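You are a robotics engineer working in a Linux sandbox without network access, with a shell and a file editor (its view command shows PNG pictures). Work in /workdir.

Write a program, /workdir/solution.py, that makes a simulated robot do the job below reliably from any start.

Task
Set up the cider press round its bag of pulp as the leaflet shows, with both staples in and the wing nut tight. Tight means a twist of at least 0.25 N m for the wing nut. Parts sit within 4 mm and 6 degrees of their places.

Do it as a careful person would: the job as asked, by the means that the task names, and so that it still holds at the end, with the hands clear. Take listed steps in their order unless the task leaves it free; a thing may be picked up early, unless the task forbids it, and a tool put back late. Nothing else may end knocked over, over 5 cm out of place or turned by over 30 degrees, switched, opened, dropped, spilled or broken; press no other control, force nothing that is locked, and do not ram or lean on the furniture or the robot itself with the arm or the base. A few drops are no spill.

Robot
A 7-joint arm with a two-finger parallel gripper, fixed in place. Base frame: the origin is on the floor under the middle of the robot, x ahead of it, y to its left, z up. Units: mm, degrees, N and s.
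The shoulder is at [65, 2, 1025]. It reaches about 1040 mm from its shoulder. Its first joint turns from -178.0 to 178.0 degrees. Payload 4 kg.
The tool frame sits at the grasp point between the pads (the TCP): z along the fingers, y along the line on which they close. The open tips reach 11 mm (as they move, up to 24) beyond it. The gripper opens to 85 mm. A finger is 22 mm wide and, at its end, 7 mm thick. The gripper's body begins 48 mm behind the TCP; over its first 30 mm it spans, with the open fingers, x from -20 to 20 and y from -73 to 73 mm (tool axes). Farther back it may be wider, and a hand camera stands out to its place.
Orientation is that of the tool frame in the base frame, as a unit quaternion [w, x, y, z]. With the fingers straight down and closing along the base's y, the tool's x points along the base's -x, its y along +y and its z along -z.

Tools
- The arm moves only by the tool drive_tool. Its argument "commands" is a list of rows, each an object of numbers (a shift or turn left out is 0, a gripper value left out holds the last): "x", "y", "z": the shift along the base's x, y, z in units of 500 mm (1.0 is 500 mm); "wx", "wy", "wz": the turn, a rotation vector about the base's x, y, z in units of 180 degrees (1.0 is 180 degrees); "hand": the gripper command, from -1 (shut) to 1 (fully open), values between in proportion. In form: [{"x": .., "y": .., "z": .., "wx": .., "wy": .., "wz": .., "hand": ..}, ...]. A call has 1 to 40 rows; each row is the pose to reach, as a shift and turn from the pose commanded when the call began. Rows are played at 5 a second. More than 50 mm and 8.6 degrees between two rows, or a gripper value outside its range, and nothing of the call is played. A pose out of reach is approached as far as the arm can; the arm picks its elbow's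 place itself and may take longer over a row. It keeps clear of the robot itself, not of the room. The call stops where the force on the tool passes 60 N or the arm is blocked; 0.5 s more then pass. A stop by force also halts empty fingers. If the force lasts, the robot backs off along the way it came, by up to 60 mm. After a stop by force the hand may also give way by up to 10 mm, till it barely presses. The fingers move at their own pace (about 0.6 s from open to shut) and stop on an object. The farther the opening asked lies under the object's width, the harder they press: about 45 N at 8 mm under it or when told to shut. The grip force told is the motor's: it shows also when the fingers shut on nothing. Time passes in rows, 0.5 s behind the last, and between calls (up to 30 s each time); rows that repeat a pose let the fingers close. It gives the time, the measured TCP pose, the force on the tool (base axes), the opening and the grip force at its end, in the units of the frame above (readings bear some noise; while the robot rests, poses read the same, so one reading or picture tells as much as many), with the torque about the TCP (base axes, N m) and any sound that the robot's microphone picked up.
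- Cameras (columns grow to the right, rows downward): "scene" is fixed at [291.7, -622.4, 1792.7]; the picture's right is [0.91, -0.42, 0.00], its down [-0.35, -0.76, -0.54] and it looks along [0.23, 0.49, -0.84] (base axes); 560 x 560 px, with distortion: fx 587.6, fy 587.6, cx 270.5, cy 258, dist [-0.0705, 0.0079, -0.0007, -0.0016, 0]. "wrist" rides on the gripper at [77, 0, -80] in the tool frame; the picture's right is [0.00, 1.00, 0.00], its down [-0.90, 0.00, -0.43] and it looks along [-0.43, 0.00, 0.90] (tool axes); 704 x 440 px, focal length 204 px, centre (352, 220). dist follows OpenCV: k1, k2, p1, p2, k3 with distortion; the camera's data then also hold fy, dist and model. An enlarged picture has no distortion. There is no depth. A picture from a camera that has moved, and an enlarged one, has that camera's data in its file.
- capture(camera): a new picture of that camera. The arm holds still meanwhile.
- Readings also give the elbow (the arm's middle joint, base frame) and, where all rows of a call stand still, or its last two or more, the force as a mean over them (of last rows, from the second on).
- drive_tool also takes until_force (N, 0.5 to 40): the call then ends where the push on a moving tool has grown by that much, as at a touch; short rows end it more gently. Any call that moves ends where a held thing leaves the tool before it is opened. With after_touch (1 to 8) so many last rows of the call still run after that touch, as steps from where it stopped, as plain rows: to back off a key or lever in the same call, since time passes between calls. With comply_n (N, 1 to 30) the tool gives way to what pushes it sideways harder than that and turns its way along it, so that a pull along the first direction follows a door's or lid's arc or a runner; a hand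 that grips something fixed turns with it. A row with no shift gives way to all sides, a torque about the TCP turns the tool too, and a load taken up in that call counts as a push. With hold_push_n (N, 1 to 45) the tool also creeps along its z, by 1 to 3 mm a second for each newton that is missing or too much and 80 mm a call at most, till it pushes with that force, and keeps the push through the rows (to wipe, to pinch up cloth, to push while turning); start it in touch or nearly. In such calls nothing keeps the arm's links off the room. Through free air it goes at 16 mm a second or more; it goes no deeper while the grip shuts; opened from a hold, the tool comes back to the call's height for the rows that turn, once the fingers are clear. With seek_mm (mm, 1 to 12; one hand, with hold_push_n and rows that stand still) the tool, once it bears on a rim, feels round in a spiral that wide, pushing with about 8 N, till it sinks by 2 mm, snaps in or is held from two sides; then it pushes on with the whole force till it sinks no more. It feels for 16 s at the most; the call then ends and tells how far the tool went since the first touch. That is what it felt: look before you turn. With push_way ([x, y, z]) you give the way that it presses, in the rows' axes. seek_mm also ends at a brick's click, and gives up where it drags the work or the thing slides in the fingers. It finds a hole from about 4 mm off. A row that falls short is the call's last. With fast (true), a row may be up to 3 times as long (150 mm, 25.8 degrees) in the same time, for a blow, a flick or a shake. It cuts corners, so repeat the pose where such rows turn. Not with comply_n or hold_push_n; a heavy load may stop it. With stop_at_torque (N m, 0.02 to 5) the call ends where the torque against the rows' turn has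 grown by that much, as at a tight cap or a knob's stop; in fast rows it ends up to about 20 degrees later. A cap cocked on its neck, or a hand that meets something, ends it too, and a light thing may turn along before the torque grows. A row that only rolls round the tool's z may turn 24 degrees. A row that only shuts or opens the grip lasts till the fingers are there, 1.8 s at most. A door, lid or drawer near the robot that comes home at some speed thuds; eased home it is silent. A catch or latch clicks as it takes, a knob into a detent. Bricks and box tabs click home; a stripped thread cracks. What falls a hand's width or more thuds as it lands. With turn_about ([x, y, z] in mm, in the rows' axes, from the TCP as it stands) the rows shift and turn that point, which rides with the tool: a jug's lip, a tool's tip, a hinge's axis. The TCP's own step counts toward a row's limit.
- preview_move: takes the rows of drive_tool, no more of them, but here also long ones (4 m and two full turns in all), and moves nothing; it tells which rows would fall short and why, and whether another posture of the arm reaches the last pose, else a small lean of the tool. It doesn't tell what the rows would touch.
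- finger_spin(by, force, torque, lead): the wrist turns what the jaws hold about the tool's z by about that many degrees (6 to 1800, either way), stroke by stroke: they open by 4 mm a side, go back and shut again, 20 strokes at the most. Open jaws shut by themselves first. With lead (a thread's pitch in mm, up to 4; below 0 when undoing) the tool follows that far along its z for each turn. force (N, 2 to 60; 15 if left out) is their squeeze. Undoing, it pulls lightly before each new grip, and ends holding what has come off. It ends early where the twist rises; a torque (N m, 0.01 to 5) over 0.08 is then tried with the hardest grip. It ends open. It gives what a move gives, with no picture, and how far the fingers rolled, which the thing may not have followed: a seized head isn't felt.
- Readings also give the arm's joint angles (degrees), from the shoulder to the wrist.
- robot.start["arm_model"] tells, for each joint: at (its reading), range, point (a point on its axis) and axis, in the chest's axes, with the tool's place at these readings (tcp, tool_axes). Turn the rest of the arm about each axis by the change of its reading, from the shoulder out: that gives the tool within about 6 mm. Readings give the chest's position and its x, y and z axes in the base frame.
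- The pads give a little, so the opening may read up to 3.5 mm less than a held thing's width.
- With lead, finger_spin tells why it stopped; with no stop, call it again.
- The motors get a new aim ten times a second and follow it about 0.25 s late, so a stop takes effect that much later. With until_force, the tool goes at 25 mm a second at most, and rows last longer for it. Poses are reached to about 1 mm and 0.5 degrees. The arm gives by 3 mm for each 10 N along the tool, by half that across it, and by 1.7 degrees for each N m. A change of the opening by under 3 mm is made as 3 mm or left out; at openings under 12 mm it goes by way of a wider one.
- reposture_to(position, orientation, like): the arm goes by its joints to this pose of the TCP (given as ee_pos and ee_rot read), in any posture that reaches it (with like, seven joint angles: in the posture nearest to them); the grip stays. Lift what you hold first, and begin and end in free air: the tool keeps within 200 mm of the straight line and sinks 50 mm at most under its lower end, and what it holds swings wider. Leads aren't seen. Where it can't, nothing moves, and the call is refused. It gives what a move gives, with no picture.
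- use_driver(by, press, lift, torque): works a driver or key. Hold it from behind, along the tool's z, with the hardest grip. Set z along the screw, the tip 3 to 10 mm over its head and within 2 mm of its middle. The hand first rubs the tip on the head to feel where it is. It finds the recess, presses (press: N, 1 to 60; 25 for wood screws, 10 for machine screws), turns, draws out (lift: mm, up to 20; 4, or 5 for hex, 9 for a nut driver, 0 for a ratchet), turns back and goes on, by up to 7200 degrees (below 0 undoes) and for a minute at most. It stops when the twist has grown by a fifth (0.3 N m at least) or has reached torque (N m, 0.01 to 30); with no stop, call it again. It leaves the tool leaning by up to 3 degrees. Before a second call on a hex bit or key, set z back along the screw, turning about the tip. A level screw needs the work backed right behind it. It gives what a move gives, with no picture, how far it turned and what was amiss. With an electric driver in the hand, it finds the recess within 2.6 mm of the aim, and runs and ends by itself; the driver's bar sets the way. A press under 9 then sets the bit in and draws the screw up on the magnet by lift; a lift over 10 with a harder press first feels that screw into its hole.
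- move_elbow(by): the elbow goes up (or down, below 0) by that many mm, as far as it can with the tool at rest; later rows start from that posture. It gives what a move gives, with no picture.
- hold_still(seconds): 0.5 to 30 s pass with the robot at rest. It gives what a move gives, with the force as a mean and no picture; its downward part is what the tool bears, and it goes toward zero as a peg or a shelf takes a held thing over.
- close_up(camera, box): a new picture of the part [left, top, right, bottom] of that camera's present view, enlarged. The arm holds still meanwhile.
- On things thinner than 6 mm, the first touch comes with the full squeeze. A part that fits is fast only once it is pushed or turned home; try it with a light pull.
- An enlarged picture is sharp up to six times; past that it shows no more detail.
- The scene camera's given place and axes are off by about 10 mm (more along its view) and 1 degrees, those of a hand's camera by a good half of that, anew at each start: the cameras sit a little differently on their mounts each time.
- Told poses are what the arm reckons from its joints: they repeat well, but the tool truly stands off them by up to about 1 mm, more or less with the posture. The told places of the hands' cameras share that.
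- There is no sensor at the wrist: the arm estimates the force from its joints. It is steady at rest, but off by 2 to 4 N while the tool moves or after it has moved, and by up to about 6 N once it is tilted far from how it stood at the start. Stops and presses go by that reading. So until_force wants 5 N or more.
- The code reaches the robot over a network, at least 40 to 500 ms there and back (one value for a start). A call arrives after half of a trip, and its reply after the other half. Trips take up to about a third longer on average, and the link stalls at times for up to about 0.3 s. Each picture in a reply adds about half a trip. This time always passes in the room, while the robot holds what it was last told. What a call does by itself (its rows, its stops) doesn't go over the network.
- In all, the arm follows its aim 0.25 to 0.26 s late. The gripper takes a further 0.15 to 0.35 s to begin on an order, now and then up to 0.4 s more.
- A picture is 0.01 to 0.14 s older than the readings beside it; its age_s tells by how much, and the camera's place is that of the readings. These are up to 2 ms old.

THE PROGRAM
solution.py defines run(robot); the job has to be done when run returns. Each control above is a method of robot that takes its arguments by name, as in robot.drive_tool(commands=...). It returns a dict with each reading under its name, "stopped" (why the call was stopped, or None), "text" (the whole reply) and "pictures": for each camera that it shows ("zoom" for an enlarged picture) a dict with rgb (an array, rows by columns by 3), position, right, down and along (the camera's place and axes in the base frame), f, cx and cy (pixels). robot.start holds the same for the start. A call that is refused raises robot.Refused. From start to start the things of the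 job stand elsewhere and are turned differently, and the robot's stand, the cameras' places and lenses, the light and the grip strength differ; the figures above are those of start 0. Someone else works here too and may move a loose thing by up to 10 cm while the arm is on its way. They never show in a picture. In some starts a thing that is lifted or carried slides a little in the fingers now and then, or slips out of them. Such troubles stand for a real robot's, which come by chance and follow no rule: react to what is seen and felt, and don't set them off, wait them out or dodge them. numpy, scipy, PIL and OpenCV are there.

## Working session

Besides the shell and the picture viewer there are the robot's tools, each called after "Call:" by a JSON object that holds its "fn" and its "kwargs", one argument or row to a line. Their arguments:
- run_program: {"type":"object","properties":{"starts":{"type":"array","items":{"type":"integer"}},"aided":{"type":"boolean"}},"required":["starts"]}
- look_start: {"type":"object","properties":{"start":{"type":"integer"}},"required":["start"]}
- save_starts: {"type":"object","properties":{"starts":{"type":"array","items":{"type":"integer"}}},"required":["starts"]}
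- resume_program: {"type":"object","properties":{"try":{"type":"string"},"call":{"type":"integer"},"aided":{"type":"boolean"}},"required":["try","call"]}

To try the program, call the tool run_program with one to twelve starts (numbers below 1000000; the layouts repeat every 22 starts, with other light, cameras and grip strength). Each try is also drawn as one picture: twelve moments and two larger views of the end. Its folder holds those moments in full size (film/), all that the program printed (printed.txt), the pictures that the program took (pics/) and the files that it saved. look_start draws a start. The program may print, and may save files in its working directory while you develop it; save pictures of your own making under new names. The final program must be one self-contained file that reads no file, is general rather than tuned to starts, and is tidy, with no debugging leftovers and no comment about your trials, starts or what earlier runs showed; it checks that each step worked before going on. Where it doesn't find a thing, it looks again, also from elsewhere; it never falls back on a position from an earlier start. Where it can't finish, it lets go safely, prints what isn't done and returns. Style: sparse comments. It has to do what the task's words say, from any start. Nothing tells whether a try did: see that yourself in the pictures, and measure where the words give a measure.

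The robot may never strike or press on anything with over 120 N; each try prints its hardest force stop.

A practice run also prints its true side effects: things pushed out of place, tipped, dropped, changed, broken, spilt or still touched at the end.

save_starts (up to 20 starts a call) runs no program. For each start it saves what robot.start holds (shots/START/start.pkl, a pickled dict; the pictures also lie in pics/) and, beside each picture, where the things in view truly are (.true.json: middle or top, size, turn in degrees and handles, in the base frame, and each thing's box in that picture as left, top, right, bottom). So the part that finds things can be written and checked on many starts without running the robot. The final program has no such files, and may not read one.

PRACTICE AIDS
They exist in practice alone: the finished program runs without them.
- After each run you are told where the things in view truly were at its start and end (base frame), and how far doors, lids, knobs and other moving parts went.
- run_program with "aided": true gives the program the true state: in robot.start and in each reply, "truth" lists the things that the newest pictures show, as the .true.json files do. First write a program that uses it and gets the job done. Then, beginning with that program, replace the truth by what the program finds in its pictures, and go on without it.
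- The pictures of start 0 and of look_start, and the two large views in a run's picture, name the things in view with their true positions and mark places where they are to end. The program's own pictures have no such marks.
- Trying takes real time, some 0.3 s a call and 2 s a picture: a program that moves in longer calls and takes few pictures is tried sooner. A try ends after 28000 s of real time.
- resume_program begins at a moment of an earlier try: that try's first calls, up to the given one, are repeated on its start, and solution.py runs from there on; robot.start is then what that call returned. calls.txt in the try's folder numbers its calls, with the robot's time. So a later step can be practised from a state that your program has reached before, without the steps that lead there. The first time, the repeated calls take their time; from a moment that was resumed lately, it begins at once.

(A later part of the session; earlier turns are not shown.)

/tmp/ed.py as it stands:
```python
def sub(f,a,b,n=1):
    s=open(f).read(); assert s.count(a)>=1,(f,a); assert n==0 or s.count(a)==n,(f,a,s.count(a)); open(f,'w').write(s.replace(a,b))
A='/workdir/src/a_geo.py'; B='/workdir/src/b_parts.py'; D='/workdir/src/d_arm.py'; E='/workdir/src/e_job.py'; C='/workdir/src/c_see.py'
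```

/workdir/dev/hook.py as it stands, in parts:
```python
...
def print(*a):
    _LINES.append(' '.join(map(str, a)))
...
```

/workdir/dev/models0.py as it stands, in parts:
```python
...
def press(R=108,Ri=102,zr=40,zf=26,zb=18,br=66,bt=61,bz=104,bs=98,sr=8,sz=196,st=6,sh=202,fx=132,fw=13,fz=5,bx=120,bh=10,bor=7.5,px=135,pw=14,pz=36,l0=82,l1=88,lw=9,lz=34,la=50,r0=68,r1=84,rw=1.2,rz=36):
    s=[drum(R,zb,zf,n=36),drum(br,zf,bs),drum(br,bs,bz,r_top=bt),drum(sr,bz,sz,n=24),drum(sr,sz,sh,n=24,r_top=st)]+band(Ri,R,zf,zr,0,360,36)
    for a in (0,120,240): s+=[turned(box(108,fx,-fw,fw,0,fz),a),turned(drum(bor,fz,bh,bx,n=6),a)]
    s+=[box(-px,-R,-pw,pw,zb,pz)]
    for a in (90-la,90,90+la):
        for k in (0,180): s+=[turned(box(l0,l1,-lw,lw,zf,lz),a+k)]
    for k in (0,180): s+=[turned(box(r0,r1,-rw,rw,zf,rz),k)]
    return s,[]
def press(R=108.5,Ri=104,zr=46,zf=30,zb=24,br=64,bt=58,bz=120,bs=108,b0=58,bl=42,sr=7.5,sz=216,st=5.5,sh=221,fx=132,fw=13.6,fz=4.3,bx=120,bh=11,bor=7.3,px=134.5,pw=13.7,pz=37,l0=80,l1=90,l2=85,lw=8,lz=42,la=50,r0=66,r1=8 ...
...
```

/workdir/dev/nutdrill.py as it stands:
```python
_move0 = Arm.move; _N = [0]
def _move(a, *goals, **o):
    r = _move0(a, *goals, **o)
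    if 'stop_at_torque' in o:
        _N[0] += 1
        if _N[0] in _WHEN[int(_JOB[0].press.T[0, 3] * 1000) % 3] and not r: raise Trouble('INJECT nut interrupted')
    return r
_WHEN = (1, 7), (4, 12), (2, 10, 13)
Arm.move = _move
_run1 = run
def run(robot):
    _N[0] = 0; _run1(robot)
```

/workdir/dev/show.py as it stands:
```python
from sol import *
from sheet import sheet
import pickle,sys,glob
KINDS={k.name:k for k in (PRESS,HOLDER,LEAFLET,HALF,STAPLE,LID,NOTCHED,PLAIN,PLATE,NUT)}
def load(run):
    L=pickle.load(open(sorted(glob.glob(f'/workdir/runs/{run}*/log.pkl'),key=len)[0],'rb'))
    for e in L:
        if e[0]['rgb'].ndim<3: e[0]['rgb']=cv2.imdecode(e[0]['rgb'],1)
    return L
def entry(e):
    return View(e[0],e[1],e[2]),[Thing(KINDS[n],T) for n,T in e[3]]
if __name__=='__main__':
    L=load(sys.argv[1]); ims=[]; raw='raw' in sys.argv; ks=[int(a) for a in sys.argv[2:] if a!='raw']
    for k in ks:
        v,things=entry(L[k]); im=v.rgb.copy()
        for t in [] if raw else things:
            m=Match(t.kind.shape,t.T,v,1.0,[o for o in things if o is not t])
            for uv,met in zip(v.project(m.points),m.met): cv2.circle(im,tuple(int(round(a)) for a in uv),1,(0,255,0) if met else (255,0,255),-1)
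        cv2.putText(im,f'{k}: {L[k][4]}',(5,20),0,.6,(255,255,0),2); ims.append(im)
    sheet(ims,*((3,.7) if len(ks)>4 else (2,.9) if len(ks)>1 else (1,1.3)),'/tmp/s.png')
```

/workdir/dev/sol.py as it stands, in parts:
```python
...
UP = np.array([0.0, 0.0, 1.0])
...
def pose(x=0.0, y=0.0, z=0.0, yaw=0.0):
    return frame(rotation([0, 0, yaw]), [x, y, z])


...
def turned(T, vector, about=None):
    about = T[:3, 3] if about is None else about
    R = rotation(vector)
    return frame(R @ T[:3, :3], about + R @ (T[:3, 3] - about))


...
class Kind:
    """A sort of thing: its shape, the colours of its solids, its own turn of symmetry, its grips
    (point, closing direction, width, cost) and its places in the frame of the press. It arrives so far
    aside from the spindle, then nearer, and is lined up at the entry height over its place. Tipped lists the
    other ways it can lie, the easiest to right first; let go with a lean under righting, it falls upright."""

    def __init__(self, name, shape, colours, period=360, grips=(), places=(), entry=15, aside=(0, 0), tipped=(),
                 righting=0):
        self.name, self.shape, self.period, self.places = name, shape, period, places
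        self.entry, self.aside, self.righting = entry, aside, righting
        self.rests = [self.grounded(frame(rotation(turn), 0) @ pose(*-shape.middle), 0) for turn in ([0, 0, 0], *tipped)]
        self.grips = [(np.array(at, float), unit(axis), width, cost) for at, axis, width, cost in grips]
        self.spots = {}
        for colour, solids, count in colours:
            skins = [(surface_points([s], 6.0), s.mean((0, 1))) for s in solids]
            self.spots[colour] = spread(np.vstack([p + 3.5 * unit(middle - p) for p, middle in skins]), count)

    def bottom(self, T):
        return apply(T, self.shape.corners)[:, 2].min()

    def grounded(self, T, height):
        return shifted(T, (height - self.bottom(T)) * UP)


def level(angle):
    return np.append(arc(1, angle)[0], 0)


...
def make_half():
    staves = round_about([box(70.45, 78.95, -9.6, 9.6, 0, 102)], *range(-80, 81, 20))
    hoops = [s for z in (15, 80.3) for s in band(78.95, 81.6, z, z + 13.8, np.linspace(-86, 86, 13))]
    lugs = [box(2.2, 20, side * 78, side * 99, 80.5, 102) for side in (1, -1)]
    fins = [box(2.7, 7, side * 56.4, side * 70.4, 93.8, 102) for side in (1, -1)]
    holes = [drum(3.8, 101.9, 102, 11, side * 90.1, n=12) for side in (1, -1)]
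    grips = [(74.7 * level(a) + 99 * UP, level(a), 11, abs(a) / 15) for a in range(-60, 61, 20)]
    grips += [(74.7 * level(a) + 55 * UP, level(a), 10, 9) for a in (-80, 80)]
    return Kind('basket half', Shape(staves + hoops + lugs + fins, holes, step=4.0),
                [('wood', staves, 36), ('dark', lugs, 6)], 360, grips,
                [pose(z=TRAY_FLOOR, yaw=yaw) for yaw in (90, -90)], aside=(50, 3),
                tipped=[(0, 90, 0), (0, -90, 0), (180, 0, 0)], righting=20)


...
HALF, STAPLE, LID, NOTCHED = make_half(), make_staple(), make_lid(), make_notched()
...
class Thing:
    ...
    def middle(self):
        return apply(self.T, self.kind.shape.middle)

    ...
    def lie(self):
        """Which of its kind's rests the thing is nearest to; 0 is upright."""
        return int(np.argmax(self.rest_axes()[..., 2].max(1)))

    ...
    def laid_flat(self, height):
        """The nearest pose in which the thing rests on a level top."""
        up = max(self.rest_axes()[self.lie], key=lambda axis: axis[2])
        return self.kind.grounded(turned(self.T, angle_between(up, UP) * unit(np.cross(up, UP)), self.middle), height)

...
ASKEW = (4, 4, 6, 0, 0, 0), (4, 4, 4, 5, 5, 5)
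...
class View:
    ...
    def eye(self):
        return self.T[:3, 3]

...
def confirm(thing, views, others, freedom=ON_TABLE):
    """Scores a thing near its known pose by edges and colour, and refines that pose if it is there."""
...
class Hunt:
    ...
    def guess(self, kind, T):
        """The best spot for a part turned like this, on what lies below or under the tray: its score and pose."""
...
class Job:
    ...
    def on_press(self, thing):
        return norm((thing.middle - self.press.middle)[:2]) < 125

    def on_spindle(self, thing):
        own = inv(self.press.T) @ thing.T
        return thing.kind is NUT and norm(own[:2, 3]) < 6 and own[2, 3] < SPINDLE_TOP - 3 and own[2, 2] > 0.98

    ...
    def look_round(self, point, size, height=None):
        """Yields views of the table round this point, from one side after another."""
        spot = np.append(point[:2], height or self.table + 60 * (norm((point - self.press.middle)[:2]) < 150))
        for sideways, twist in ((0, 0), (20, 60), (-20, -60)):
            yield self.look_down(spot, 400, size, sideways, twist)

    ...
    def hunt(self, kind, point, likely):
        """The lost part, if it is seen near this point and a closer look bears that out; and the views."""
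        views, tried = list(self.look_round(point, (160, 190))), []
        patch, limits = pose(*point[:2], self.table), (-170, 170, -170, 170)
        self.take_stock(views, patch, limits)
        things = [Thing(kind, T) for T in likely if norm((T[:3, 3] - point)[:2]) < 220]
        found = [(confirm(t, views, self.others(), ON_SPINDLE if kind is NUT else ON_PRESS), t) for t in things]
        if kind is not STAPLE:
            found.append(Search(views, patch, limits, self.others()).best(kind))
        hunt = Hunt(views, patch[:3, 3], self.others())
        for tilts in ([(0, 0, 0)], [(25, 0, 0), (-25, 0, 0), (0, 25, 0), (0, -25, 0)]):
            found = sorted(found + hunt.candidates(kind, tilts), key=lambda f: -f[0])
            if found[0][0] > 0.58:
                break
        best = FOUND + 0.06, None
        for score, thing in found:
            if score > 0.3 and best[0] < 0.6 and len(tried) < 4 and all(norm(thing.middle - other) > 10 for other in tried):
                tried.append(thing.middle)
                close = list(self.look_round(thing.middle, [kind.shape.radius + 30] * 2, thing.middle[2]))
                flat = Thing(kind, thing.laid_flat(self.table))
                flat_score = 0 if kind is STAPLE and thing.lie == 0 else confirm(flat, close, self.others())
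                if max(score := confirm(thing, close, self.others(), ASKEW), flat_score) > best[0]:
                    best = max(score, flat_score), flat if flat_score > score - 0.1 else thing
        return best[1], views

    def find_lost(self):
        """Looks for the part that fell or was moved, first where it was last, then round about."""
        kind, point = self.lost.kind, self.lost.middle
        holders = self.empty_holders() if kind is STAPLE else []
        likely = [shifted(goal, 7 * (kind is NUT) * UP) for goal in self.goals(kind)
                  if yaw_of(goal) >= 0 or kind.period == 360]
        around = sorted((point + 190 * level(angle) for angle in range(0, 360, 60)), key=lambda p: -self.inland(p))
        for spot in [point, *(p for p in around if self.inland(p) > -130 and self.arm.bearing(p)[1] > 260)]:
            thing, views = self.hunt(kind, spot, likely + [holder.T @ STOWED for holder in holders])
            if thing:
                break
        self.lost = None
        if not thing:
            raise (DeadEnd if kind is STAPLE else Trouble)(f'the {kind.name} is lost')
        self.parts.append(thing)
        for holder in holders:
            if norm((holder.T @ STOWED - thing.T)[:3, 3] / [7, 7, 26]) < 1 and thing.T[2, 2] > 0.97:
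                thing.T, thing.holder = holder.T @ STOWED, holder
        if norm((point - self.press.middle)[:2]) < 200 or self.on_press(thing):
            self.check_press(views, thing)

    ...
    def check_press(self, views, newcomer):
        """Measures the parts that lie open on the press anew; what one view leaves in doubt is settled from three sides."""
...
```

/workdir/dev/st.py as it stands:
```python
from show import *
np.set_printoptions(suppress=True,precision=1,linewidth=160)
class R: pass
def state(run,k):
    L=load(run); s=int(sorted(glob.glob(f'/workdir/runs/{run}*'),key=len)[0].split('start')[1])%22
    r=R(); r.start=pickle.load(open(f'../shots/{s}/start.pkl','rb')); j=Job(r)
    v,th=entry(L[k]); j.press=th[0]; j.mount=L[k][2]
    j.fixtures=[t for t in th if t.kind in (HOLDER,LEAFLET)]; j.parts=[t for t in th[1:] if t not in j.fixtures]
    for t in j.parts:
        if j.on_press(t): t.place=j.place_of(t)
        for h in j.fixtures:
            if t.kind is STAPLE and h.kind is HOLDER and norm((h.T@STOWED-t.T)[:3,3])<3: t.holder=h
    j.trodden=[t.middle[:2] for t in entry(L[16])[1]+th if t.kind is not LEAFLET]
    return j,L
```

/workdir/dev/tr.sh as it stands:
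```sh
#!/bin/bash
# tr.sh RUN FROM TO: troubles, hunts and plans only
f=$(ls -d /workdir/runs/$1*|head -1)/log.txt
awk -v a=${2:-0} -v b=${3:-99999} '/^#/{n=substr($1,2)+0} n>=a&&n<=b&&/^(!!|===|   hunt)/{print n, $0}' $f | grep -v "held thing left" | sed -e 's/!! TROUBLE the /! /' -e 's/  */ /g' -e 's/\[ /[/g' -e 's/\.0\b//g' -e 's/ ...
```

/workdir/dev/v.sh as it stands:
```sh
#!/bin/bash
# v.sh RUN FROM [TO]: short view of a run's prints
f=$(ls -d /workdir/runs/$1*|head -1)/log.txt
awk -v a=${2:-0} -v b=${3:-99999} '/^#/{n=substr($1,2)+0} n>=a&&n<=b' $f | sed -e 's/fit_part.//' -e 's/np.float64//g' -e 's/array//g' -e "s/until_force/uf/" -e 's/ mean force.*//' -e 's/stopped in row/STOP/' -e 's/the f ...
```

```bash
cd /workdir/dev; cat > /tmp/e1.py <<'EOF'
exec(open('/tmp/ed.py').read())
sub(B,'''    other ways it can lie, the easiest to right first; let go with a lean under righting, it falls upright."""

    def __init__(self, name, shape, colours, period=360, grips=(), places=(), entry=15, aside=(0, 0), tipped=(),
                 righting=0):
        self.name, self.shape, self.period, self.places = name, shape, period, places
        self.entry, self.aside, self.righting = entry, aside, righting
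''','''    other ways it can lie, the easiest to right first; let go with a lean under righting, it falls upright.
    Alike lists the poses, in its own frame, in which it looks nearly the same."""

    def __init__(self, name, shape, colours, period=360, grips=(), places=(), entry=15, aside=(0, 0), tipped=(),
                 righting=0, alike=(np.eye(4),)):
        self.name, self.shape, self.period, self.places = name, shape, period, places
        self.entry, self.aside, self.righting, self.alike = entry, aside, righting, alike
''')
sub(B,'''    grips += [(74.7 * level(a) + 55 * UP, level(a), 10, 9) for a in (-80, 80)]
''','''    grips += [(74.7 * level(a) + 55 * UP, level(a), 10, 9) for a in (-80, 80)]
    alike = [turned(pose(yaw=yaw), [flip, 0, 0], 51 * UP) for yaw in range(-40, 41, 20) for flip in (0, 180)]
''')
sub(B,'''tipped=[(0, 90, 0), (0, -90, 0), (180, 0, 0)], righting=20)''','''tipped=[(0, 90, 0), (0, -90, 0), (180, 0, 0)], righting=20, alike=alike)''')
sub(E,'''                close = list(self.look_round(thing.middle, [kind.shape.radius + 30] * 2, thing.middle[2]))
                flat = Thing(kind, thing.laid_flat(self.table))
                flat_score = 0 if kind is STAPLE and thing.lie == 0 else confirm(flat, close, self.others())
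                if max(score := confirm(thing, close, self.others(), ASKEW), flat_score) > best[0]:
                    best = max(score, flat_score), flat if flat_score > score - 0.1 else thing
        return best[1], views
''','''                best = max(best, self.examine(thing), key=lambda b: b[0])
        return best[1], views

    def examine(self, guess):
        """Looks closely at where a part seems to lie: the score, and the part as it does lie."""
        kind, others = guess.kind, self.others()
        close = list(self.look_round(guess.middle, [kind.shape.radius + 30] * 2, guess.middle[2]))
        options = [Thing(kind, guess.T @ twin) for twin in kind.alike]
        score, thing = max(((confirm(t, close, others, ASKEW), t) for t in options), key=lambda o: o[0])
        flat = Thing(kind, thing.laid_flat(self.table))
        flat_score = 0 if kind is STAPLE and thing.lie == 0 else confirm(flat, close, others)
        return max(score, flat_score), flat if flat_score > score - 0.1 else thing
''')
sub(E,'''        if norm((point - self.press.middle)[:2]) < 200 or self.on_press(thing):
            self.check_press(views, thing)''','''        if (norm((point - self.press.middle)[:2]) < 200 or self.on_press(thing)) and not self.on_spindle(thing):
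            self.check_press(views, thing)''')
EOF
python3 /tmp/e1.py; python3 build.py hook.py nutdrill.py; cat build.py; W=200 ./v.sh 031_start126 215 250 | grep -v "^   search\|^   drift" | head -70
```

```text
import sys,glob
mods=sorted(glob.glob('/workdir/src/[a-e]_*.py'))
src=''.join(open(m).read() for m in mods)
open('/workdir/dev/sol.py','w').write(src)
if len(sys.argv)>1:
    open('/workdir/solution.py','w').write(src+''.join('\n\n'+open(f).read() for f in sys.argv[1:] if f!='final'))
#215 t463 work/advance/take/go/go n7 p[593.6 -109.3 821.5] F[-1.1 0.1 -0.6] M[-0.03, -0.21, -0.06] gap 31.9 gf 30.1 q[1 46 22 84 -19 54 -67] 
#216 t468 e/set_in_place/fit_nut/bring/carry/go/go n20 p[564.5 49.2 1012.5] F[-0.9 -0.5 -0.4] M[0.09, -0.06, 0.05] gap 31.9 gf 29.6 q[7 29 2 74 -1 77 -5] 
#217 pic72 /set_in_place/fit_nut/bring/inspect_hold
 fit wing nut 0.91 moved [-0.3 -0.2 0.3] [0. -0.7 0. ] at [565.5 49. 999.4] yaw 179.9 tilt 1.2
 fit wing nut 0.91 moved [-0.2 -0.2 0.1] [0. -0.6 0. ] at [565.6 49. 999.5] yaw 179.9 tilt 1.0
#218 t470 /advance/set_in_place/fit_nut/bring/ease n7 {'uf': 8} p[564.3 50.2 1002.8] F[-1.1 -1.6 -0.8] M[0.26, -0.12, 0.12] gap 31.9 gf 29.6 q[7 28 2 77 -1 74 -5] 
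#219 pic73 /set_in_place/fit_nut/bring/inspect_hold
 fit wing nut 0.91 moved [0.1 -0. -0.1] [0.1 -0.1 0. ] at [565.6 49.8 990.1] yaw 179.9 tilt 0.1
 fit wing nut 0.91 moved [0.1 -0. -0.1] [0.1 -0.1 0. ] at [565.6 49.8 990.1] yaw 179.9 tilt 0.1
 drift [0.3 -0.1 0.3]
#220 t474 work/advance/set_in_place/fit_nut/ease n18 {'uf': 6} p[564.6 49.5 986.4] F[-0.6 -0.9 1. ] M[0.08, -0.1, 0.1] gap 31.9 gf 29.8 q[7 29 2 79 -1 71 -5] STOP 14: touch
#221 t478 /advance/set_in_place/fit_nut/screw_down n17 {'hold_push_n': 6, 'stop_at_torque': 0.3} p[564.8 49.7 985.9] F[-1.6 -1.5 7. ] M[0.19, -0.06, 0.2] gap 31.9 gf 29.8 q[19 30 22 79 -10 73 -82] 
!! TROUBLE INJECT nut interrupted
#222 t480 work/back_off/release n4 p[564.7 49.7 986. ] F[-0.9 -1.5 1.8] M[0.21, -0.18, 0.15] gap 39.3 gf 0.0 q[19 30 22 79 -10 73 -82] 
#223 t482 work/back_off/release/go/go n7 p[564.5 49.4 1007.6] F[-1.2 -1. -0.5] M[0.28, -0.09, -0.08] gap 39.3 gf 0.1 q[19 29 22 76 -10 76 -82] 
#224 t484 work/back_off/release/go/go n5 p[564.5 49.9 1068.4] F[-1.8 0.4 1.2] M[0.03, -0.22, -0.06] gap 39.3 gf 0.1 q[19 28 22 67 -9 87 -83] 
#225 t488 t/hunt/look_round/look_down/travel/go/go n17 p[495.2 42.1 1111.5] F[-1. -2. 1.4] M[0.31, 0.12, 0.01] gap 39.3 gf 0.0 q[10 13 5 80 -1 82 1] 
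#226 pic74 ance/find_lost/hunt/look_round/look_down
#227 t491 t/hunt/look_round/look_down/travel/go/go n14 p[528.2 -92.7 1084.3] F[-1.1 -1.8 2.5] M[0.11, 0.07, 0.01] gap 39.3 gf 0.0 q[-25 25 -1 71 -20 89 90] 
#228 pic75 ance/find_lost/hunt/look_round/look_down
#229 t496 t/hunt/look_round/look_down/travel/go/go n22 p[501.9 182.3 1083.6] F[-0.5 -0.7 -0.2] M[0.1, 0.01, 0.0] gap 39.3 gf 0.1 q[50 26 24 72 11 87 -83] 
#230 pic76 ance/find_lost/hunt/look_round/look_down
 fit wing nut 0.54 moved [0.3 -0. 4.6] [0.1 0.1 -9.3] at [565.8 49.3 973.6] yaw 20.6 tilt 0.2
 fit wing nut 0.57 moved [0.3 -0. 4.5] [-0.3 -0.1 11.4] at [565.7 49.3 973.5] yaw 71.3 tilt 0.3
 fit wing nut 0.92 moved [0.3 -0. 4.8] [-0. 0.2 6.6] at [565.8 49.3 973.8] yaw 96.5 tilt 0.2
 fit wing nut 0.57 moved [0.2 -0. 4.6] [0.1 -0. -9.2] at [565.7 49.3 973.6] yaw 110.7 tilt 0.1
 fit wing nut 0.52 moved [0.3 -0. 4.7] [0.2 -0. 13.6] at [565.8 49.3 973.7] yaw 163.4 tilt 0.3
 fit wing nut 0.56 moved [0.3 0. 4.8] [0.1 0.1 -6.3] at [565.8 49.3 973.8] yaw 173.5 tilt 0.1
 search wing nut 0.00 None
 hunt wing nut 0.87 [566. 49. 974.] lie 0; 0.51 [566. 49. 974.] lie 0; 0.47 [566. 49. 974.] lie 0 6s TRUE [([565.0, 50.0, 973.0], -83.0, 0)]
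#231 t506 t/hunt/look_round/look_down/travel/go/go n14 p[479.4 40.7 1286. ] F[-1.1 -1. 0.4] M[0.09, -0.12, 0.02] gap 39.3 gf 0.1 q[14 17 16 42 -6 116 4] 
#232 pic77 ance/find_lost/hunt/look_round/look_down
#233 t510 t/hunt/look_round/look_down/travel/go/go n14 p[441.8 -75.4 1257.4] F[-1.2 -2.2 2.4] M[0.15, -0.09, 0.0] gap 39.3 gf 0.0 q[-21 16 10 53 -25 117 86] 
#234 pic78 ance/find_lost/hunt/look_round/look_down
#235 t512 /hunt/look_round/look_down/travel/unwind n5 p[440.2 -76.3 1283. ] F[-1.6 -2.8 0.8] M[0.22, -0.02, 0.02] gap 39.3 gf 0.2 q[-54 24 -57 44 -1 117 65] out of reach, approached as far as the arm 
!! TROUBLE a move was refused (it found no way there; nothing moved)
#236 t516 /hunt/look_round/look_down/travel/unwind n0 p[530.9 -95. 1170.2] F[-2.2 -0.5 2.1] M[0.1, -0.22, 0.1] gap 39.3 gf 0.1 q[-12 24 0 52 0 103 0] 
#237 t519 t/hunt/look_round/look_down/travel/go/go n13 p[419.7 148.9 1257.5] F[-1.3 0.1 -0.2] M[0.12, -0.22, 0.06] gap 39.3 gf 0.0 q[39 16 2 53 22 116 -83] 
#238 pic79 ance/find_lost/hunt/look_round/look_down
 fit wing nut 0.00 moved [0. 0. 0.] [-0. -0. -0.] at [565.8 49.3 758. ] yaw 96.5 tilt 0.0
 fit wing nut 0.95 moved [-0.5 -0. 0.5] [-0.2 0.3 -0.1] at [565.3 49.3 974.3] yaw 96.4 tilt 0.5
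 drift [0.1 0. 0.2]
 drift [0.2 0.1 0.5]
 drift [0. 0.1 0. ]
 fit plain block 0.70 moved [1. 0.5 1.4] [0.4 1.1 -0.3] at [565.8 26. 909.4] yaw 179.5 tilt 0.8
 fit plain block 0.69 moved [1. 0.6 1.4] [0.3 1. -0.2] at [565.8 26. 909.4] yaw 179.6 tilt 0.7
 fit plain block 0.63 moved [0.4 0.5 1.6] [0.5 0.5 -0.1] at [565.2 25.9 909.6] yaw 179.7 tilt 0.7
 fit plain block 0.66 moved [0.9 -0. 1.2] [0.5 1.2 0.5] at [568.1 72.3 909.2] yaw 179.7 tilt 1.7
 fit plain block 0.71 moved [0.7 -0.3 1.6] [-0.9 1.3 0.4] at [567.9 72. 909.6] yaw 179.7 tilt 0.6
 fit plain block 0.68 moved [0.5 -0.3 1.7] [-1. 1.3 0.4] at [567.6 72. 909.7] yaw 179.7 tilt 0.6
 fit wing nut 0.92 moved [0.4 -0. -0.7] [0.2 -0.3 0.1] at [565.8 49.3 973.9] yaw 96.5 tilt 0.2
 fit wing nut 0.92 moved [0.4 -0. -0.7] [0.2 -0.3 0.1] at [565.8 49.3 973.9] yaw 96.5 tilt 0.2
 fit wing nut 0.92 moved [0.4 -0. -0.7] [0.2 -0.3 0.1] at [565.8 49.3 973.8] yaw 96.5 tilt 0.2
 plan wing nut [565.7 49.3 973.7] cost 0.03 (([0. , 0. , 30.4]), 50, ([5.6, 507.9, 986. , -0. , 0.2, -89.1]), ([-18.4, 550. , 770.4, 0. , -0. , 18.4])) 0.1s
#239 t524 work/advance/take/travel/go/go n12 p[565.8 49.7 1081.1] F[-1.4 -1.5 1. ] M[0.23, -0.13, 0.18] gap 50.4 gf 0.1 q[11 28 9 64 -4 89 -86] 
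#240 pic80 work/advance/take/grasp
 fit wing nut 0.93 moved [-0.1 -0.3 -0.2] [-0.1 -0.1 0.3] at [565.6 49. 973.4] yaw 96.8 tilt 0.1
#241 t526 work/advance/take/grasp/go/go n2 p[565.5 49.7 1056.3] F[-2.3 -2.7 0.6] M[0.41, -0.3, 0.03] gap 50.4 gf 0.0 q[11 28 9 68 -4 85 -86] 
#242 t529 work/advance/take/grasp/ease n15 {'uf': 10} p[564.7 49.3 985.5] F[-1.5 -1.6 0.5] M[0.13, -0.15, 0.08] gap 50.4 gf 0.1 q[11 30 9 78 -5 73 -85] 
#243 pic81 work/advance/take/grasp
 fit wing nut 0.93 moved [0. 0.1 -0.2] [0.2 -0.1 -0.3] at [565.7 49.1 973.2] yaw 96.5 tilt 0.1
#244 t532 work/advance/take/grasp n4 p[565.1 49.4 985.9] F[-0.3 -1.9 0.1] M[0.25, -0.24, 0.04] gap 31.9 gf 29.6 q[11 30 9 78 -5 73 -85] 
#245 t533 work/advance/set_aside/carry/go/go n16 p[570.6 27.9 1012.7] F[-1.9 -0.9 -0.1] M[0.07, -0.21, -0.01] gap 0.0 gf 18.8 q[8 29 8 74 -4 77 -75] STOP 4: the held thing left the tool; the commanded
!! TROUBLE the arm was stopped on its way (STOP 4: the held thing left the tool; the commanded pose is now the measured one)
!! TROUBLE the wing nut left the fingers
#246 t535 work/back_off n4 p[570.5 27.8 1012.6] F[-1.7 -0.9 0.4] M[0.06, -0.2, -0.03] gap 50.4 gf 0.0 q[8 29 8 74 -4 77 -75] 
#247 t539 t/hunt/look_round/look_down/travel/go/go n16 p[500.7 24.4 1111.9] F[-2.5 -1.1 -0.1] M[0.13, -0.38, -0.01] gap 50.4 gf 0.1 q[-2 13 -7 80 2 81 -1] 
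#248 pic82 ance/find_lost/hunt/look_round/look_down
#249 t542 t/hunt/look_round/look_down/travel/go/go n14 p[527.6 -113.6 1084.3] F[-1.4 -2.2 0. ] M[0.27, -0.07, 0.0] gap 50.4 gf 0.1 q[-35 26 -14 70 -14 88 86] 
#250 pic83 ance/find_lost/hunt/look_round/look_down
```

Call:
{"fn": "run_program", "kwargs": {
  "starts": [122,126],
  "aided": true
}}

```text
start 122: the program ran to its end; ended at 1053 s after 429 calls; force stops 0; side effects: none; picture: runs/032_start122/film.png
truly, at the start (base frame, mm): basket half middle [717.0, -268.0, 791.0], turned -108.0 degrees; locking staple middle [497.0, -230.0, 772.0], turned -90.0 degrees; half lid middle [759.0, -138.0, 757.0], turned 106.0 degrees; notched block middle [523.0, 241.0, 753.0], turned -94.0 degrees; plain block middle [612.0, 178.0, 752.0], turned 63.0 degrees; basket half middle [801.0, 118.0, 791.0], turned 12.0 degrees; locking staple middle [497.0, 130.0, 772.0], turned -90.0 degrees; half lid middle [504.0, -385.0, 757.0], turned 89.0 degrees; notched block middle [522.0, 392.0, 753.0], turned 178.0 degrees; plain block middle [634.0, 94.0, 752.0], turned 3.0 degrees; pressure plate middle [640.0, -418.0, 751.0], turned -58.0 degrees; wing nut middle [537.0, -575.0, 758.0], turned 131.0 degrees
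truly, at the end (base frame, mm): basket half middle [616.0, -91.0, 823.0], turned -90.0 degrees; locking staple middle [705.0, -50.0, 870.0], turned -91.0 degrees; half lid middle [616.0, -11.0, 879.0], turned 90.0 degrees; notched block middle [643.0, -51.0, 891.0], turned -90.0 degrees; plain block middle [615.0, -27.0, 910.0], turned 0.0 degrees; basket half middle [616.0, -10.0, 823.0], turned 90.0 degrees; locking staple middle [526.0, -51.0, 870.0], turned 89.0 degrees; half lid middle [615.0, -89.0, 879.0], turned -90.0 degrees; notched block middle [587.0, -50.0, 891.0], turned -90.0 degrees; plain block middle [617.0, -75.0, 910.0], turned 0.0 degrees; pressure plate middle [616.0, -51.0, 933.0], turned -146.0 degrees; wing nut middle [615.0, -50.0, 962.0], turned 132.0 degrees
#128 half lid left the fingers; #214 plain block is not where it was [2 troubles]

start 126: the program ran to its end; ended at 864 s after 347 calls; force stops 0; side effects: none; picture: runs/032_start126/film.png
truly, at the start (base frame, mm): basket half middle [772.0, -137.0, 791.0], turned -67.0 degrees; locking staple middle [447.0, -130.0, 772.0], turned -90.0 degrees; half lid middle [513.0, -229.0, 757.0], turned -90.0 degrees; notched block middle [440.0, 360.0, 753.0], turned -97.0 degrees; plain block middle [702.0, 439.0, 752.0], turned -24.0 degrees; basket half middle [669.0, 173.0, 791.0], turned 50.0 degrees; locking staple middle [447.0, 230.0, 772.0], turned -90.0 degrees; half lid middle [461.0, -438.0, 757.0], turned 10.0 degrees; notched block middle [550.0, 396.0, 753.0], turned 150.0 degrees; plain block middle [600.0, 296.0, 752.0], turned 177.0 degrees; pressure plate middle [662.0, -405.0, 751.0], turned 55.0 degrees; wing nut middle [594.0,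 -109.0, 758.0], turned -93.0 degrees
truly, at the end (base frame, mm): basket half middle [565.0, 9.0, 823.0], turned -90.0 degrees; locking staple middle [656.0, 50.0, 870.0], turned 87.0 degrees; half lid middle [564.0, 11.0, 879.0], turned -90.0 degrees; notched block middle [537.0, 50.0, 891.0], turned -90.0 degrees; plain block middle [565.0, 26.0, 910.0], turned 0.0 degrees; basket half middle [566.0, 90.0, 823.0], turned 90.0 degrees; locking staple middle [476.0, 49.0, 870.0], turned -92.0 degrees; half lid middle [565.0, 89.0, 879.0], turned 90.0 degrees; notched block middle [594.0, 50.0, 891.0], turned -90.0 degrees; plain block middle [565.0, 73.0, 910.0], turned -180.0 degrees; pressure plate middle [565.0, 50.0, 933.0], turned -41.0 degrees; wing nut middle [565.0, 50.0, 962.0], turned -42.0 degrees
#306 !! TROUBLE a move was refused (it found no way t [1 troubles]
```

```bash
cd /workdir; md5sum solution.py final_v1.py; ls runs | tail -4; cd dev; ./tr.sh 032_start122; ./tr.sh 032_start126; W=200 ./v.sh 032_start126 395 420 | tail -5; grep -n "tighten" /workdir/runs/032_start12*/log.txt | tail -12 | cut -c1-220
```

```text
5c917b7a29e4656f330a86e0e1497756  solution.py
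8c1e18099650efbbf274846ee313e1d9  final_v1.py
031_start126
031_start128
032_start122
032_start126
128 ! half lid left the fingers
136 hunt half lid 0.74 [763 -119 757] lie 0; 0.52 [765 -118 758] lie 0; 0.42 [753 -124 758] lie 0 8s TRUE [([763, -118, 757], 110, 0), ([615, -89, 879], -90, 0)]
214 ! plain block is not where it was
222 hunt plain block 0.84 [635 94 752] lie 0; 0.84 [635 94 752] lie 0; 0.32 [635 92 750] lie 0 3s TRUE [([615, -27, 910], 0, 0), ([634, 94, 752], 3, 0)]
293 !! TROUBLE INJECT nut interrupted
302 hunt wing nut 0.86 [615 -51 973] lie 0; 0.48 [615 -51 973] lie 0; 0.45 [615 -51 973] lie 0 6s TRUE [([615, -50, 973], 83, 0)]
340 !! TROUBLE INJECT nut interrupted
349 hunt wing nut 0.84 [615 -51 968] lie 0; 0.47 [616 -51 968] lie 0; 0.44 [615 -51 968] lie 0 7s TRUE [([615, -50, 968], -93, 0)]
235 !! TROUBLE INJECT nut interrupted
244 hunt wing nut 0.87 [566 49 971] lie 0; 0.48 [566 49 970] lie 0; 0.46 [566 49 970] lie 0 6s TRUE [([565, 50, 970], 97, 0)]
292 !! TROUBLE INJECT nut interrupted
301 hunt wing nut 0.28 [564 86 966] lie 1; 0.26 [560 84 961] lie 1; 0.26 [566 49 964] lie 0 6s TRUE [([565, 50, 963], -82, 0)]
306 !! TROUBLE a move was refused (it found no way there; nothing moved)
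/workdir/runs/032_start126/log.txt:508:#331 t843 /set_in_place/fit_nut/screw_down/tighten n5  p[565.   49.  972.2] F[-0.8 -1.9  0.5] M[0.22, -0.3, 0.35] gap 31.3 gf 29.6 q[ 14  30  14  80  -8  70 -65]  
/workdir/runs/032_start126/log.txt:509:#332 t844 /set_in_place/fit_nut/screw_down/tighten n5  p[564.8  49.3 972.1] F[-0.7 -0.7  0.8] M[0.11, -0.27, 0.33] gap 31.5 gf 29.6 q[ 15  30  16  80  -8  70 -69]  
/workdir/runs/032_start126/log.txt:510:#333 t846 /set_in_place/fit_nut/screw_down/tighten n5  p[564.8  49.4 972.1] F[ 0.2 -0.5  0.9] M[0.1, -0.14, 0.32] gap 31.9 gf 30.0 q[ 15  30  16  80  -9  70 -72]  
/workdir/runs/032_start126/log.txt:511:#334 t848 /set_in_place/fit_nut/screw_down/tighten n5  p[564.7  49.5 972. ] F[-1.6  0.6  1.9] M[-0.17, -0.03, 0.52] gap 31.9 gf 29.4 q[ 16  30  17  80  -9  70 -76]  
/workdir/runs/032_start126/log.txt:512:#335 t849 /set_in_place/fit_nut/screw_down/tighten n5  p[564.8  49.5 972. ] F[-1.9  0.3  1.2] M[0.1, -0.26, 0.69] gap 31.9 gf 29.8 q[ 16  30  18  80 -10  70 -80]  
/workdir/runs/032_start126/log.txt:513:#336 t850 /set_in_place/fit_nut/screw_down/tighten n0 {'seconds': 0.5} p[564.8  49.5 972. ] F[-1.2  0.9  1.4] M[0.21, 0.54, 0.63] gap 31.9 gf 30.0 q[ 16  31  18  80 -10  71 -80]  me
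/workdir/runs/032_start126/log.txt:514:#337 t852 /set_in_place/fit_nut/screw_down/tighten n0 {'seconds': 0.5} p[564.8  49.5 971.9] F[-2.1  1.1  2.9] M[0.21, 0.57, 0.6] gap 31.9 gf 29.7 q[ 16  31  18  80 -10  71 -80]  mea
/workdir/runs/032_start126/log.txt:515:#338 t853 /set_in_place/fit_nut/screw_down/tighten n0 {'seconds': 0.5} p[564.8  49.5 971.9] F[-3.5  1.2  2.3] M[0.15, 0.03, 0.51] gap 31.9 gf 30.0 q[ 16  31  18  80 -10  71 -80]  me
/workdir/runs/032_start126/log.txt:516:#339 t854 /set_in_place/fit_nut/screw_down/tighten n5  p[564.7  49.4 971.9] F[-0.1 -1.   1.9] M[-0.1, -0.31, 0.86] gap 31.9 gf 29.3 q[ 17  30  19  80 -11  71 -82]  
/workdir/runs/032_start126/log.txt:517:#340 t855 /set_in_place/fit_nut/screw_down/tighten n0 {'seconds': 0.5} p[564.7  49.4 971.9] F[ 0.2 -1.2  1.8] M[-0.08, -0.31, 0.74] gap 31.9 gf 29.4 q[ 17  30  19  80 -11  70 -83]  
/workdir/runs/032_start126/log.txt:518:#341 t856 /set_in_place/fit_nut/screw_down/tighten n0 {'seconds': 0.5} p[564.7  49.4 971.9] F[ 0.  -1.4  3.4] M[0.05, 0.4, 0.84] gap 31.9 gf 30.3 q[ 17  30  19  81 -11  70 -83]  mea
/workdir/runs/032_start126/log.txt:519:#342 t858 /set_in_place/fit_nut/screw_down/tighten n0 {'seconds': 0.5} p[564.7  49.4 971.9] F[-0.4 -1.2  2. ] M[-0.08, -0.13, 0.68] gap 31.9 gf 29.1 q[ 17  30  19  81 -11  70 -83]  
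```

```bash
cd /workdir/dev; cat inject.py; grep -l "hunt basket half" /workdir/runs/*/log.txt | xargs -n1 dirname | xargs -n1 basename | tr '\n' ' '; python3 build.py; cat > /tmp/t_tw2.py <<'EOF'
import sys,os,re; sys.path.insert(0,'/workdir/dev')
from st import *
for d in sorted(glob.glob('/workdir/runs/0*/log.txt')):
    run=d.split('/')[-2]
    lines=open(d).read().split('\n')
    ks=[i for i,l in enumerate(lines) if l.startswith('   hunt basket half')]
    if not ks or not os.path.exists(d.replace('.txt','.pkl')): continue
    try: L=load(run)
    except Exception as e: print(run,'x',e); continue
    for i in ks[:2]:
        pics=[int(m.group(1)) for l in lines[i:i+14] if (m:=re.match(r'#\d+ pic(\d+) .*hunt',l))][:3]
        if len(pics)<3: continue
        try:
            views=[entry(L[k])[0] for k in pics]; th=entry(L[pics[-1]])[1]
        except Exception as e: print(run,'y',e); continue
        m=re.search(r'half (\d\.\d+) \[ *(\S+) +(\S+) +(\S+?) *\]',lines[i]); p=np.array([float(x) for x in m.groups()[1:]])
        hs=[t for t in th if t.kind is HALF and norm(t.middle-p)<30]
        if not hs: continue
        h=hs[0]; others=[t for t in th if t is not h]
        opts=[Thing(HALF,h.T@tw) for tw in HALF.alike]
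        sc=[confirm(t,views,others,ASKEW) for t in opts]; b=int(np.argmax(sc))
        tr=re.search(r'TRUE (.*)',lines[i])
        print(run,'was %.2f'%sc[4],'best %.2f'%sc[b],b,'2nd %.2f'%sorted(sc)[-2],opts[b].middle,opts[b].lie,tr and tr.group(1)[:90])
EOF
timeout 550 python3 /tmp/t_tw2.py
```

```text
_P = {STAPLE: 0.7, NUT: 0.7, HALF: 0.15}
_ARMED = [None]; _DROPS = {}
_grasp0, _play0 = Job.grasp, Arm.play
def _grasp(s, thing, grip):
    _grasp0(s, thing, grip)
    if not hasattr(s, 'rng'): s.rng = np.random.default_rng(int(s.press.T[0, 3] * 1000) % 100000); _DROPS.clear()
    key = thing.kind.name, len(s.placed(thing.kind))
    _ARMED[0] = None
    if key not in _DROPS:
        _DROPS[key] = 0
        if s.rng.random() < _P.get(thing.kind, 0.35): _ARMED[0] = int(s.rng.integers(4, 26))
def _play(a, poses, gap=None, **options):
    j = _JOB[0]
    if _ARMED[0] is None or not j.held or options or gap is not None:
        return _play0(a, poses, gap, **options)
    if _ARMED[0] >= len(poses):
        _ARMED[0] -= len(poses); return _play0(a, poses)
    k, _ARMED[0] = _ARMED[0], None
    poses = (poses + poses[-1:] * 4)[:k + 4]
    rows = [dict(zip(('x', 'y', 'z', 'wx', 'wy', 'wz'), np.r_[(T[:3, 3] - a.T[:3, 3]) / 500, rotvec(T @ inv(a.T)) / 180].tolist())) for T in poses]
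    rows[k]['hand'] = float(np.clip((j.grip.width + 14) / 42.5 - 1, -1, 1))
    a.call('drive_tool', commands=rows); print('!! INJECT', j.held.kind.name, 'at', a.T[:3, 3].round())
    a.stopped = 'the held thing left the tool'; return a.stopped
Job.grasp, Arm.play = _grasp, _play
018_start0 019_start2 019_start9 020_start4 021_start1 021_start14 022_start12 023_start47 023_start59 023_start9 024_start14 024_start40 024_start45 024_start9 025_start60 025_start68 025_start72 025_start9 026_start1 026_start4 026_start5 029_start122 031_start122 019_start9 was 0.74 best 0.74 4 2nd 0.65 [664.7 147.4 790.2] 0 [([730.0, -129.0, 791.0], 57.0, 0), ([665.0, 145.0, 791.0], 92.0, 0)]
020_start4 was 0.76 best 0.76 4 2nd 0.66 [512.6 -94.2 822.5] 0 [([513.0, -92.0, 823.0], -92.0, 0), ([516.0, -9.0, 823.0], 90.0, 0)]
021_start1 was 0.80 best 0.80 4 2nd 0.70 [625.8 308.4 787.6] 1 [([627.0, -72.0, 791.0], 83.0, 0), ([626.0, 308.0, 790.0], 66.0, 77)]
021_start14 was 0.84 best 0.84 4 2nd 0.73 [-20.5 654.6 776.2] 1 [([632.0, 485.0, 791.0], 26.0, 0), ([-20.0, 654.0, 779.0], -61.0, 90)]
022_start12 was 0.83 best 0.83 4 2nd 0.73 [847.8 -18.1 776.2] 1 [([615.0, -91.0, 823.0], -90.0, 0), ([845.0, -19.0, 779.0], -60.0, 90)]
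022_start12 was 0.84 best 0.84 4 2nd 0.74 [ 622.1 -276.5  776. ] 1 [([615.0, -91.0, 823.0], -90.0, 0), ([620.0, -277.0, 779.0], -180.0, 90)]
023_start47 was 0.79 best 0.79 4 2nd 0.65 [ 727.1 -137.7  790.5] 0 [([727.0, -139.0, 791.0], 93.0, 0), ([697.0, 208.0, 791.0], 9.0, 0)]
023_start59 was 0.73 best 0.73 4 2nd 0.64 [681.6 306.6 790.1] 0 [([614.0, 10.0, 823.0], -90.0, 0), ([682.0, 308.0, 791.0], -63.0, 0)]
023_start9 was 0.76 best 0.76 4 2nd 0.67 [777.6 -76.9 777. ] 1 [([777.0, -78.0, 779.0], 162.0, 90), ([616.0, 42.0, 823.0], 89.0, 0)]
023_start9 was 0.68 best 0.68 4 2nd 0.61 [663.5 224.2 790.2] 0 [([663.0, 224.0, 791.0], -45.0, 0), ([616.0, 42.0, 823.0], 89.0, 0)]
024_start14 was 0.83 best 0.83 4 2nd 0.73 [671.1 487.5 776.7] 1 [([671.0, 487.0, 779.0], 82.0, 90), ([55.0, 695.0, 791.0], -156.0, 0)]
024_start14 was 0.80 best 0.80 4 2nd 0.71 [592.4 407.9 790.5] 0 [([592.0, 406.0, 791.0], 88.0, 0), ([55.0, 695.0, 791.0], -156.0, 0)]
024_start40 was 0.86 best 0.86 4 2nd 0.76 [697.5 253.4 776.5] 1 [([626.0, -207.0, 779.0], -160.0, 90), ([698.0, 254.0, 779.0], -116.0, 90)]
024_start45 was 0.82 best 0.82 4 2nd 0.73 [639.4 423.8 776.6] 1 [([648.0, -47.0, 791.0], 102.0, 0), ([640.0, 424.0, 779.0], 180.0, 90)]
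024_start45 was 0.76 best 0.76 4 2nd 0.67 [531.8 252.9 790.4] 0 [([648.0, -47.0, 791.0], 102.0, 0), ([531.0, 253.0, 791.0], -22.0, 0)]
024_start9 was 0.71 best 0.71 4 2nd 0.60 [645.9 160.8 790.2] 0 []
025_start60 was 0.82 best 0.82 4 2nd 0.73 [ 691.7 -189.7  776.7] 1 [([693.0, -190.0, 779.0], 173.0, 90), ([566.0, 90.0, 823.0], 90.0, 0)]
025_start68 was 0.76 best 0.76 4 2nd 0.66 [ 802.1 -187.7  791.3] 0 [([800.0, -190.0, 791.0], 60.0, 0), ([615.0, 40.0, 823.0], 90.0, 0)]
025_start72 was 0.76 best 0.76 4 2nd 0.68 [ 657.1 -257.7  790.9] 0 [([657.0, -257.0, 791.0], -90.0, 0), ([725.0, -118.0, 791.0], -1.0, 0)]
025_start9 was 0.73 best 0.73 4 2nd 0.62 [669.4 190.1 790.3] 0 [([730.0, -129.0, 791.0], 57.0, 0), ([670.0, 188.0, 791.0], 98.0, 0)]
026_start1 was 0.75 best 0.75 4 2nd 0.65 [621.7 239.2 790.7] 0 [([627.0, -72.0, 791.0], 83.0, 0), ([622.0, 237.0, 791.0], 68.0, 0)]
026_start5 was 0.82 best 0.82 4 2nd 0.74 [ 583.8 -289.8  777.1] 1 [([583.0, -289.0, 779.0], 9.0, 90), ([565.0, -60.0, 823.0], 90.0, 0)]
026_start5 was 0.82 best 0.82 4 2nd 0.74 [ 583.8 -289.8  777.1] 1 [([583.0, -289.0, 779.0], 9.0, 90), ([565.0, -60.0, 823.0], 90.0, 0)]
031_start122 was 0.52 best 0.75 2 2nd 0.67 [ 692.6 -358.9  779.7] 1 [([693.0, -359.0, 781.0], 176.0, 90), ([801.0, 118.0, 791.0], 12.0, 0)]
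```

```bash
cd /workdir/dev; python3 build.py final; cd ..; cp -r src src_bak8; cp solution.py final_v2.py; md5sum solution.py; wc -l solution.py; awk 'length>125{print FILENAME": "FNR": "length}' solution.py; python3 -m pyflakes solution.py 2>&1 | head; grep -n "#" solution.py | grep -v "^.*# ----" ; grep -n "print\|open(\|pickle\|truth\|sleep" solution.py; python3 - <<'EOF'
import ast,re,collections
src=open('/workdir/solution.py').read(); t=ast.parse(src)
names=[n.name for n in ast.walk(t) if isinstance(n,(ast.FunctionDef,ast.ClassDef))]+[x.id for n in t.body if isinstance(n,ast.Assign) for tg in n.targets for x in ast.walk(tg) if isinstance(x,ast.Name)]
print([n for n in names if len(re.findall(r'\b'+n+r'\b',src))<2])
EOF
```

```text
f1b01315ab8502515b1a1d1b14813989  solution.py
1887 solution.py
python3.13: No module named pyflakes
395:# How a fit may move a thing (three shifts, three turns): the spans it searches, then the spreads it allows.
1168:TIGHT = 0.55  # N m over the reading of a nut that runs freely
1887:        print(f'Stopped: {why}. Not fitted:', ', '.join(kind.name for kind in job.to_do()) or 'nothing')
[]
```

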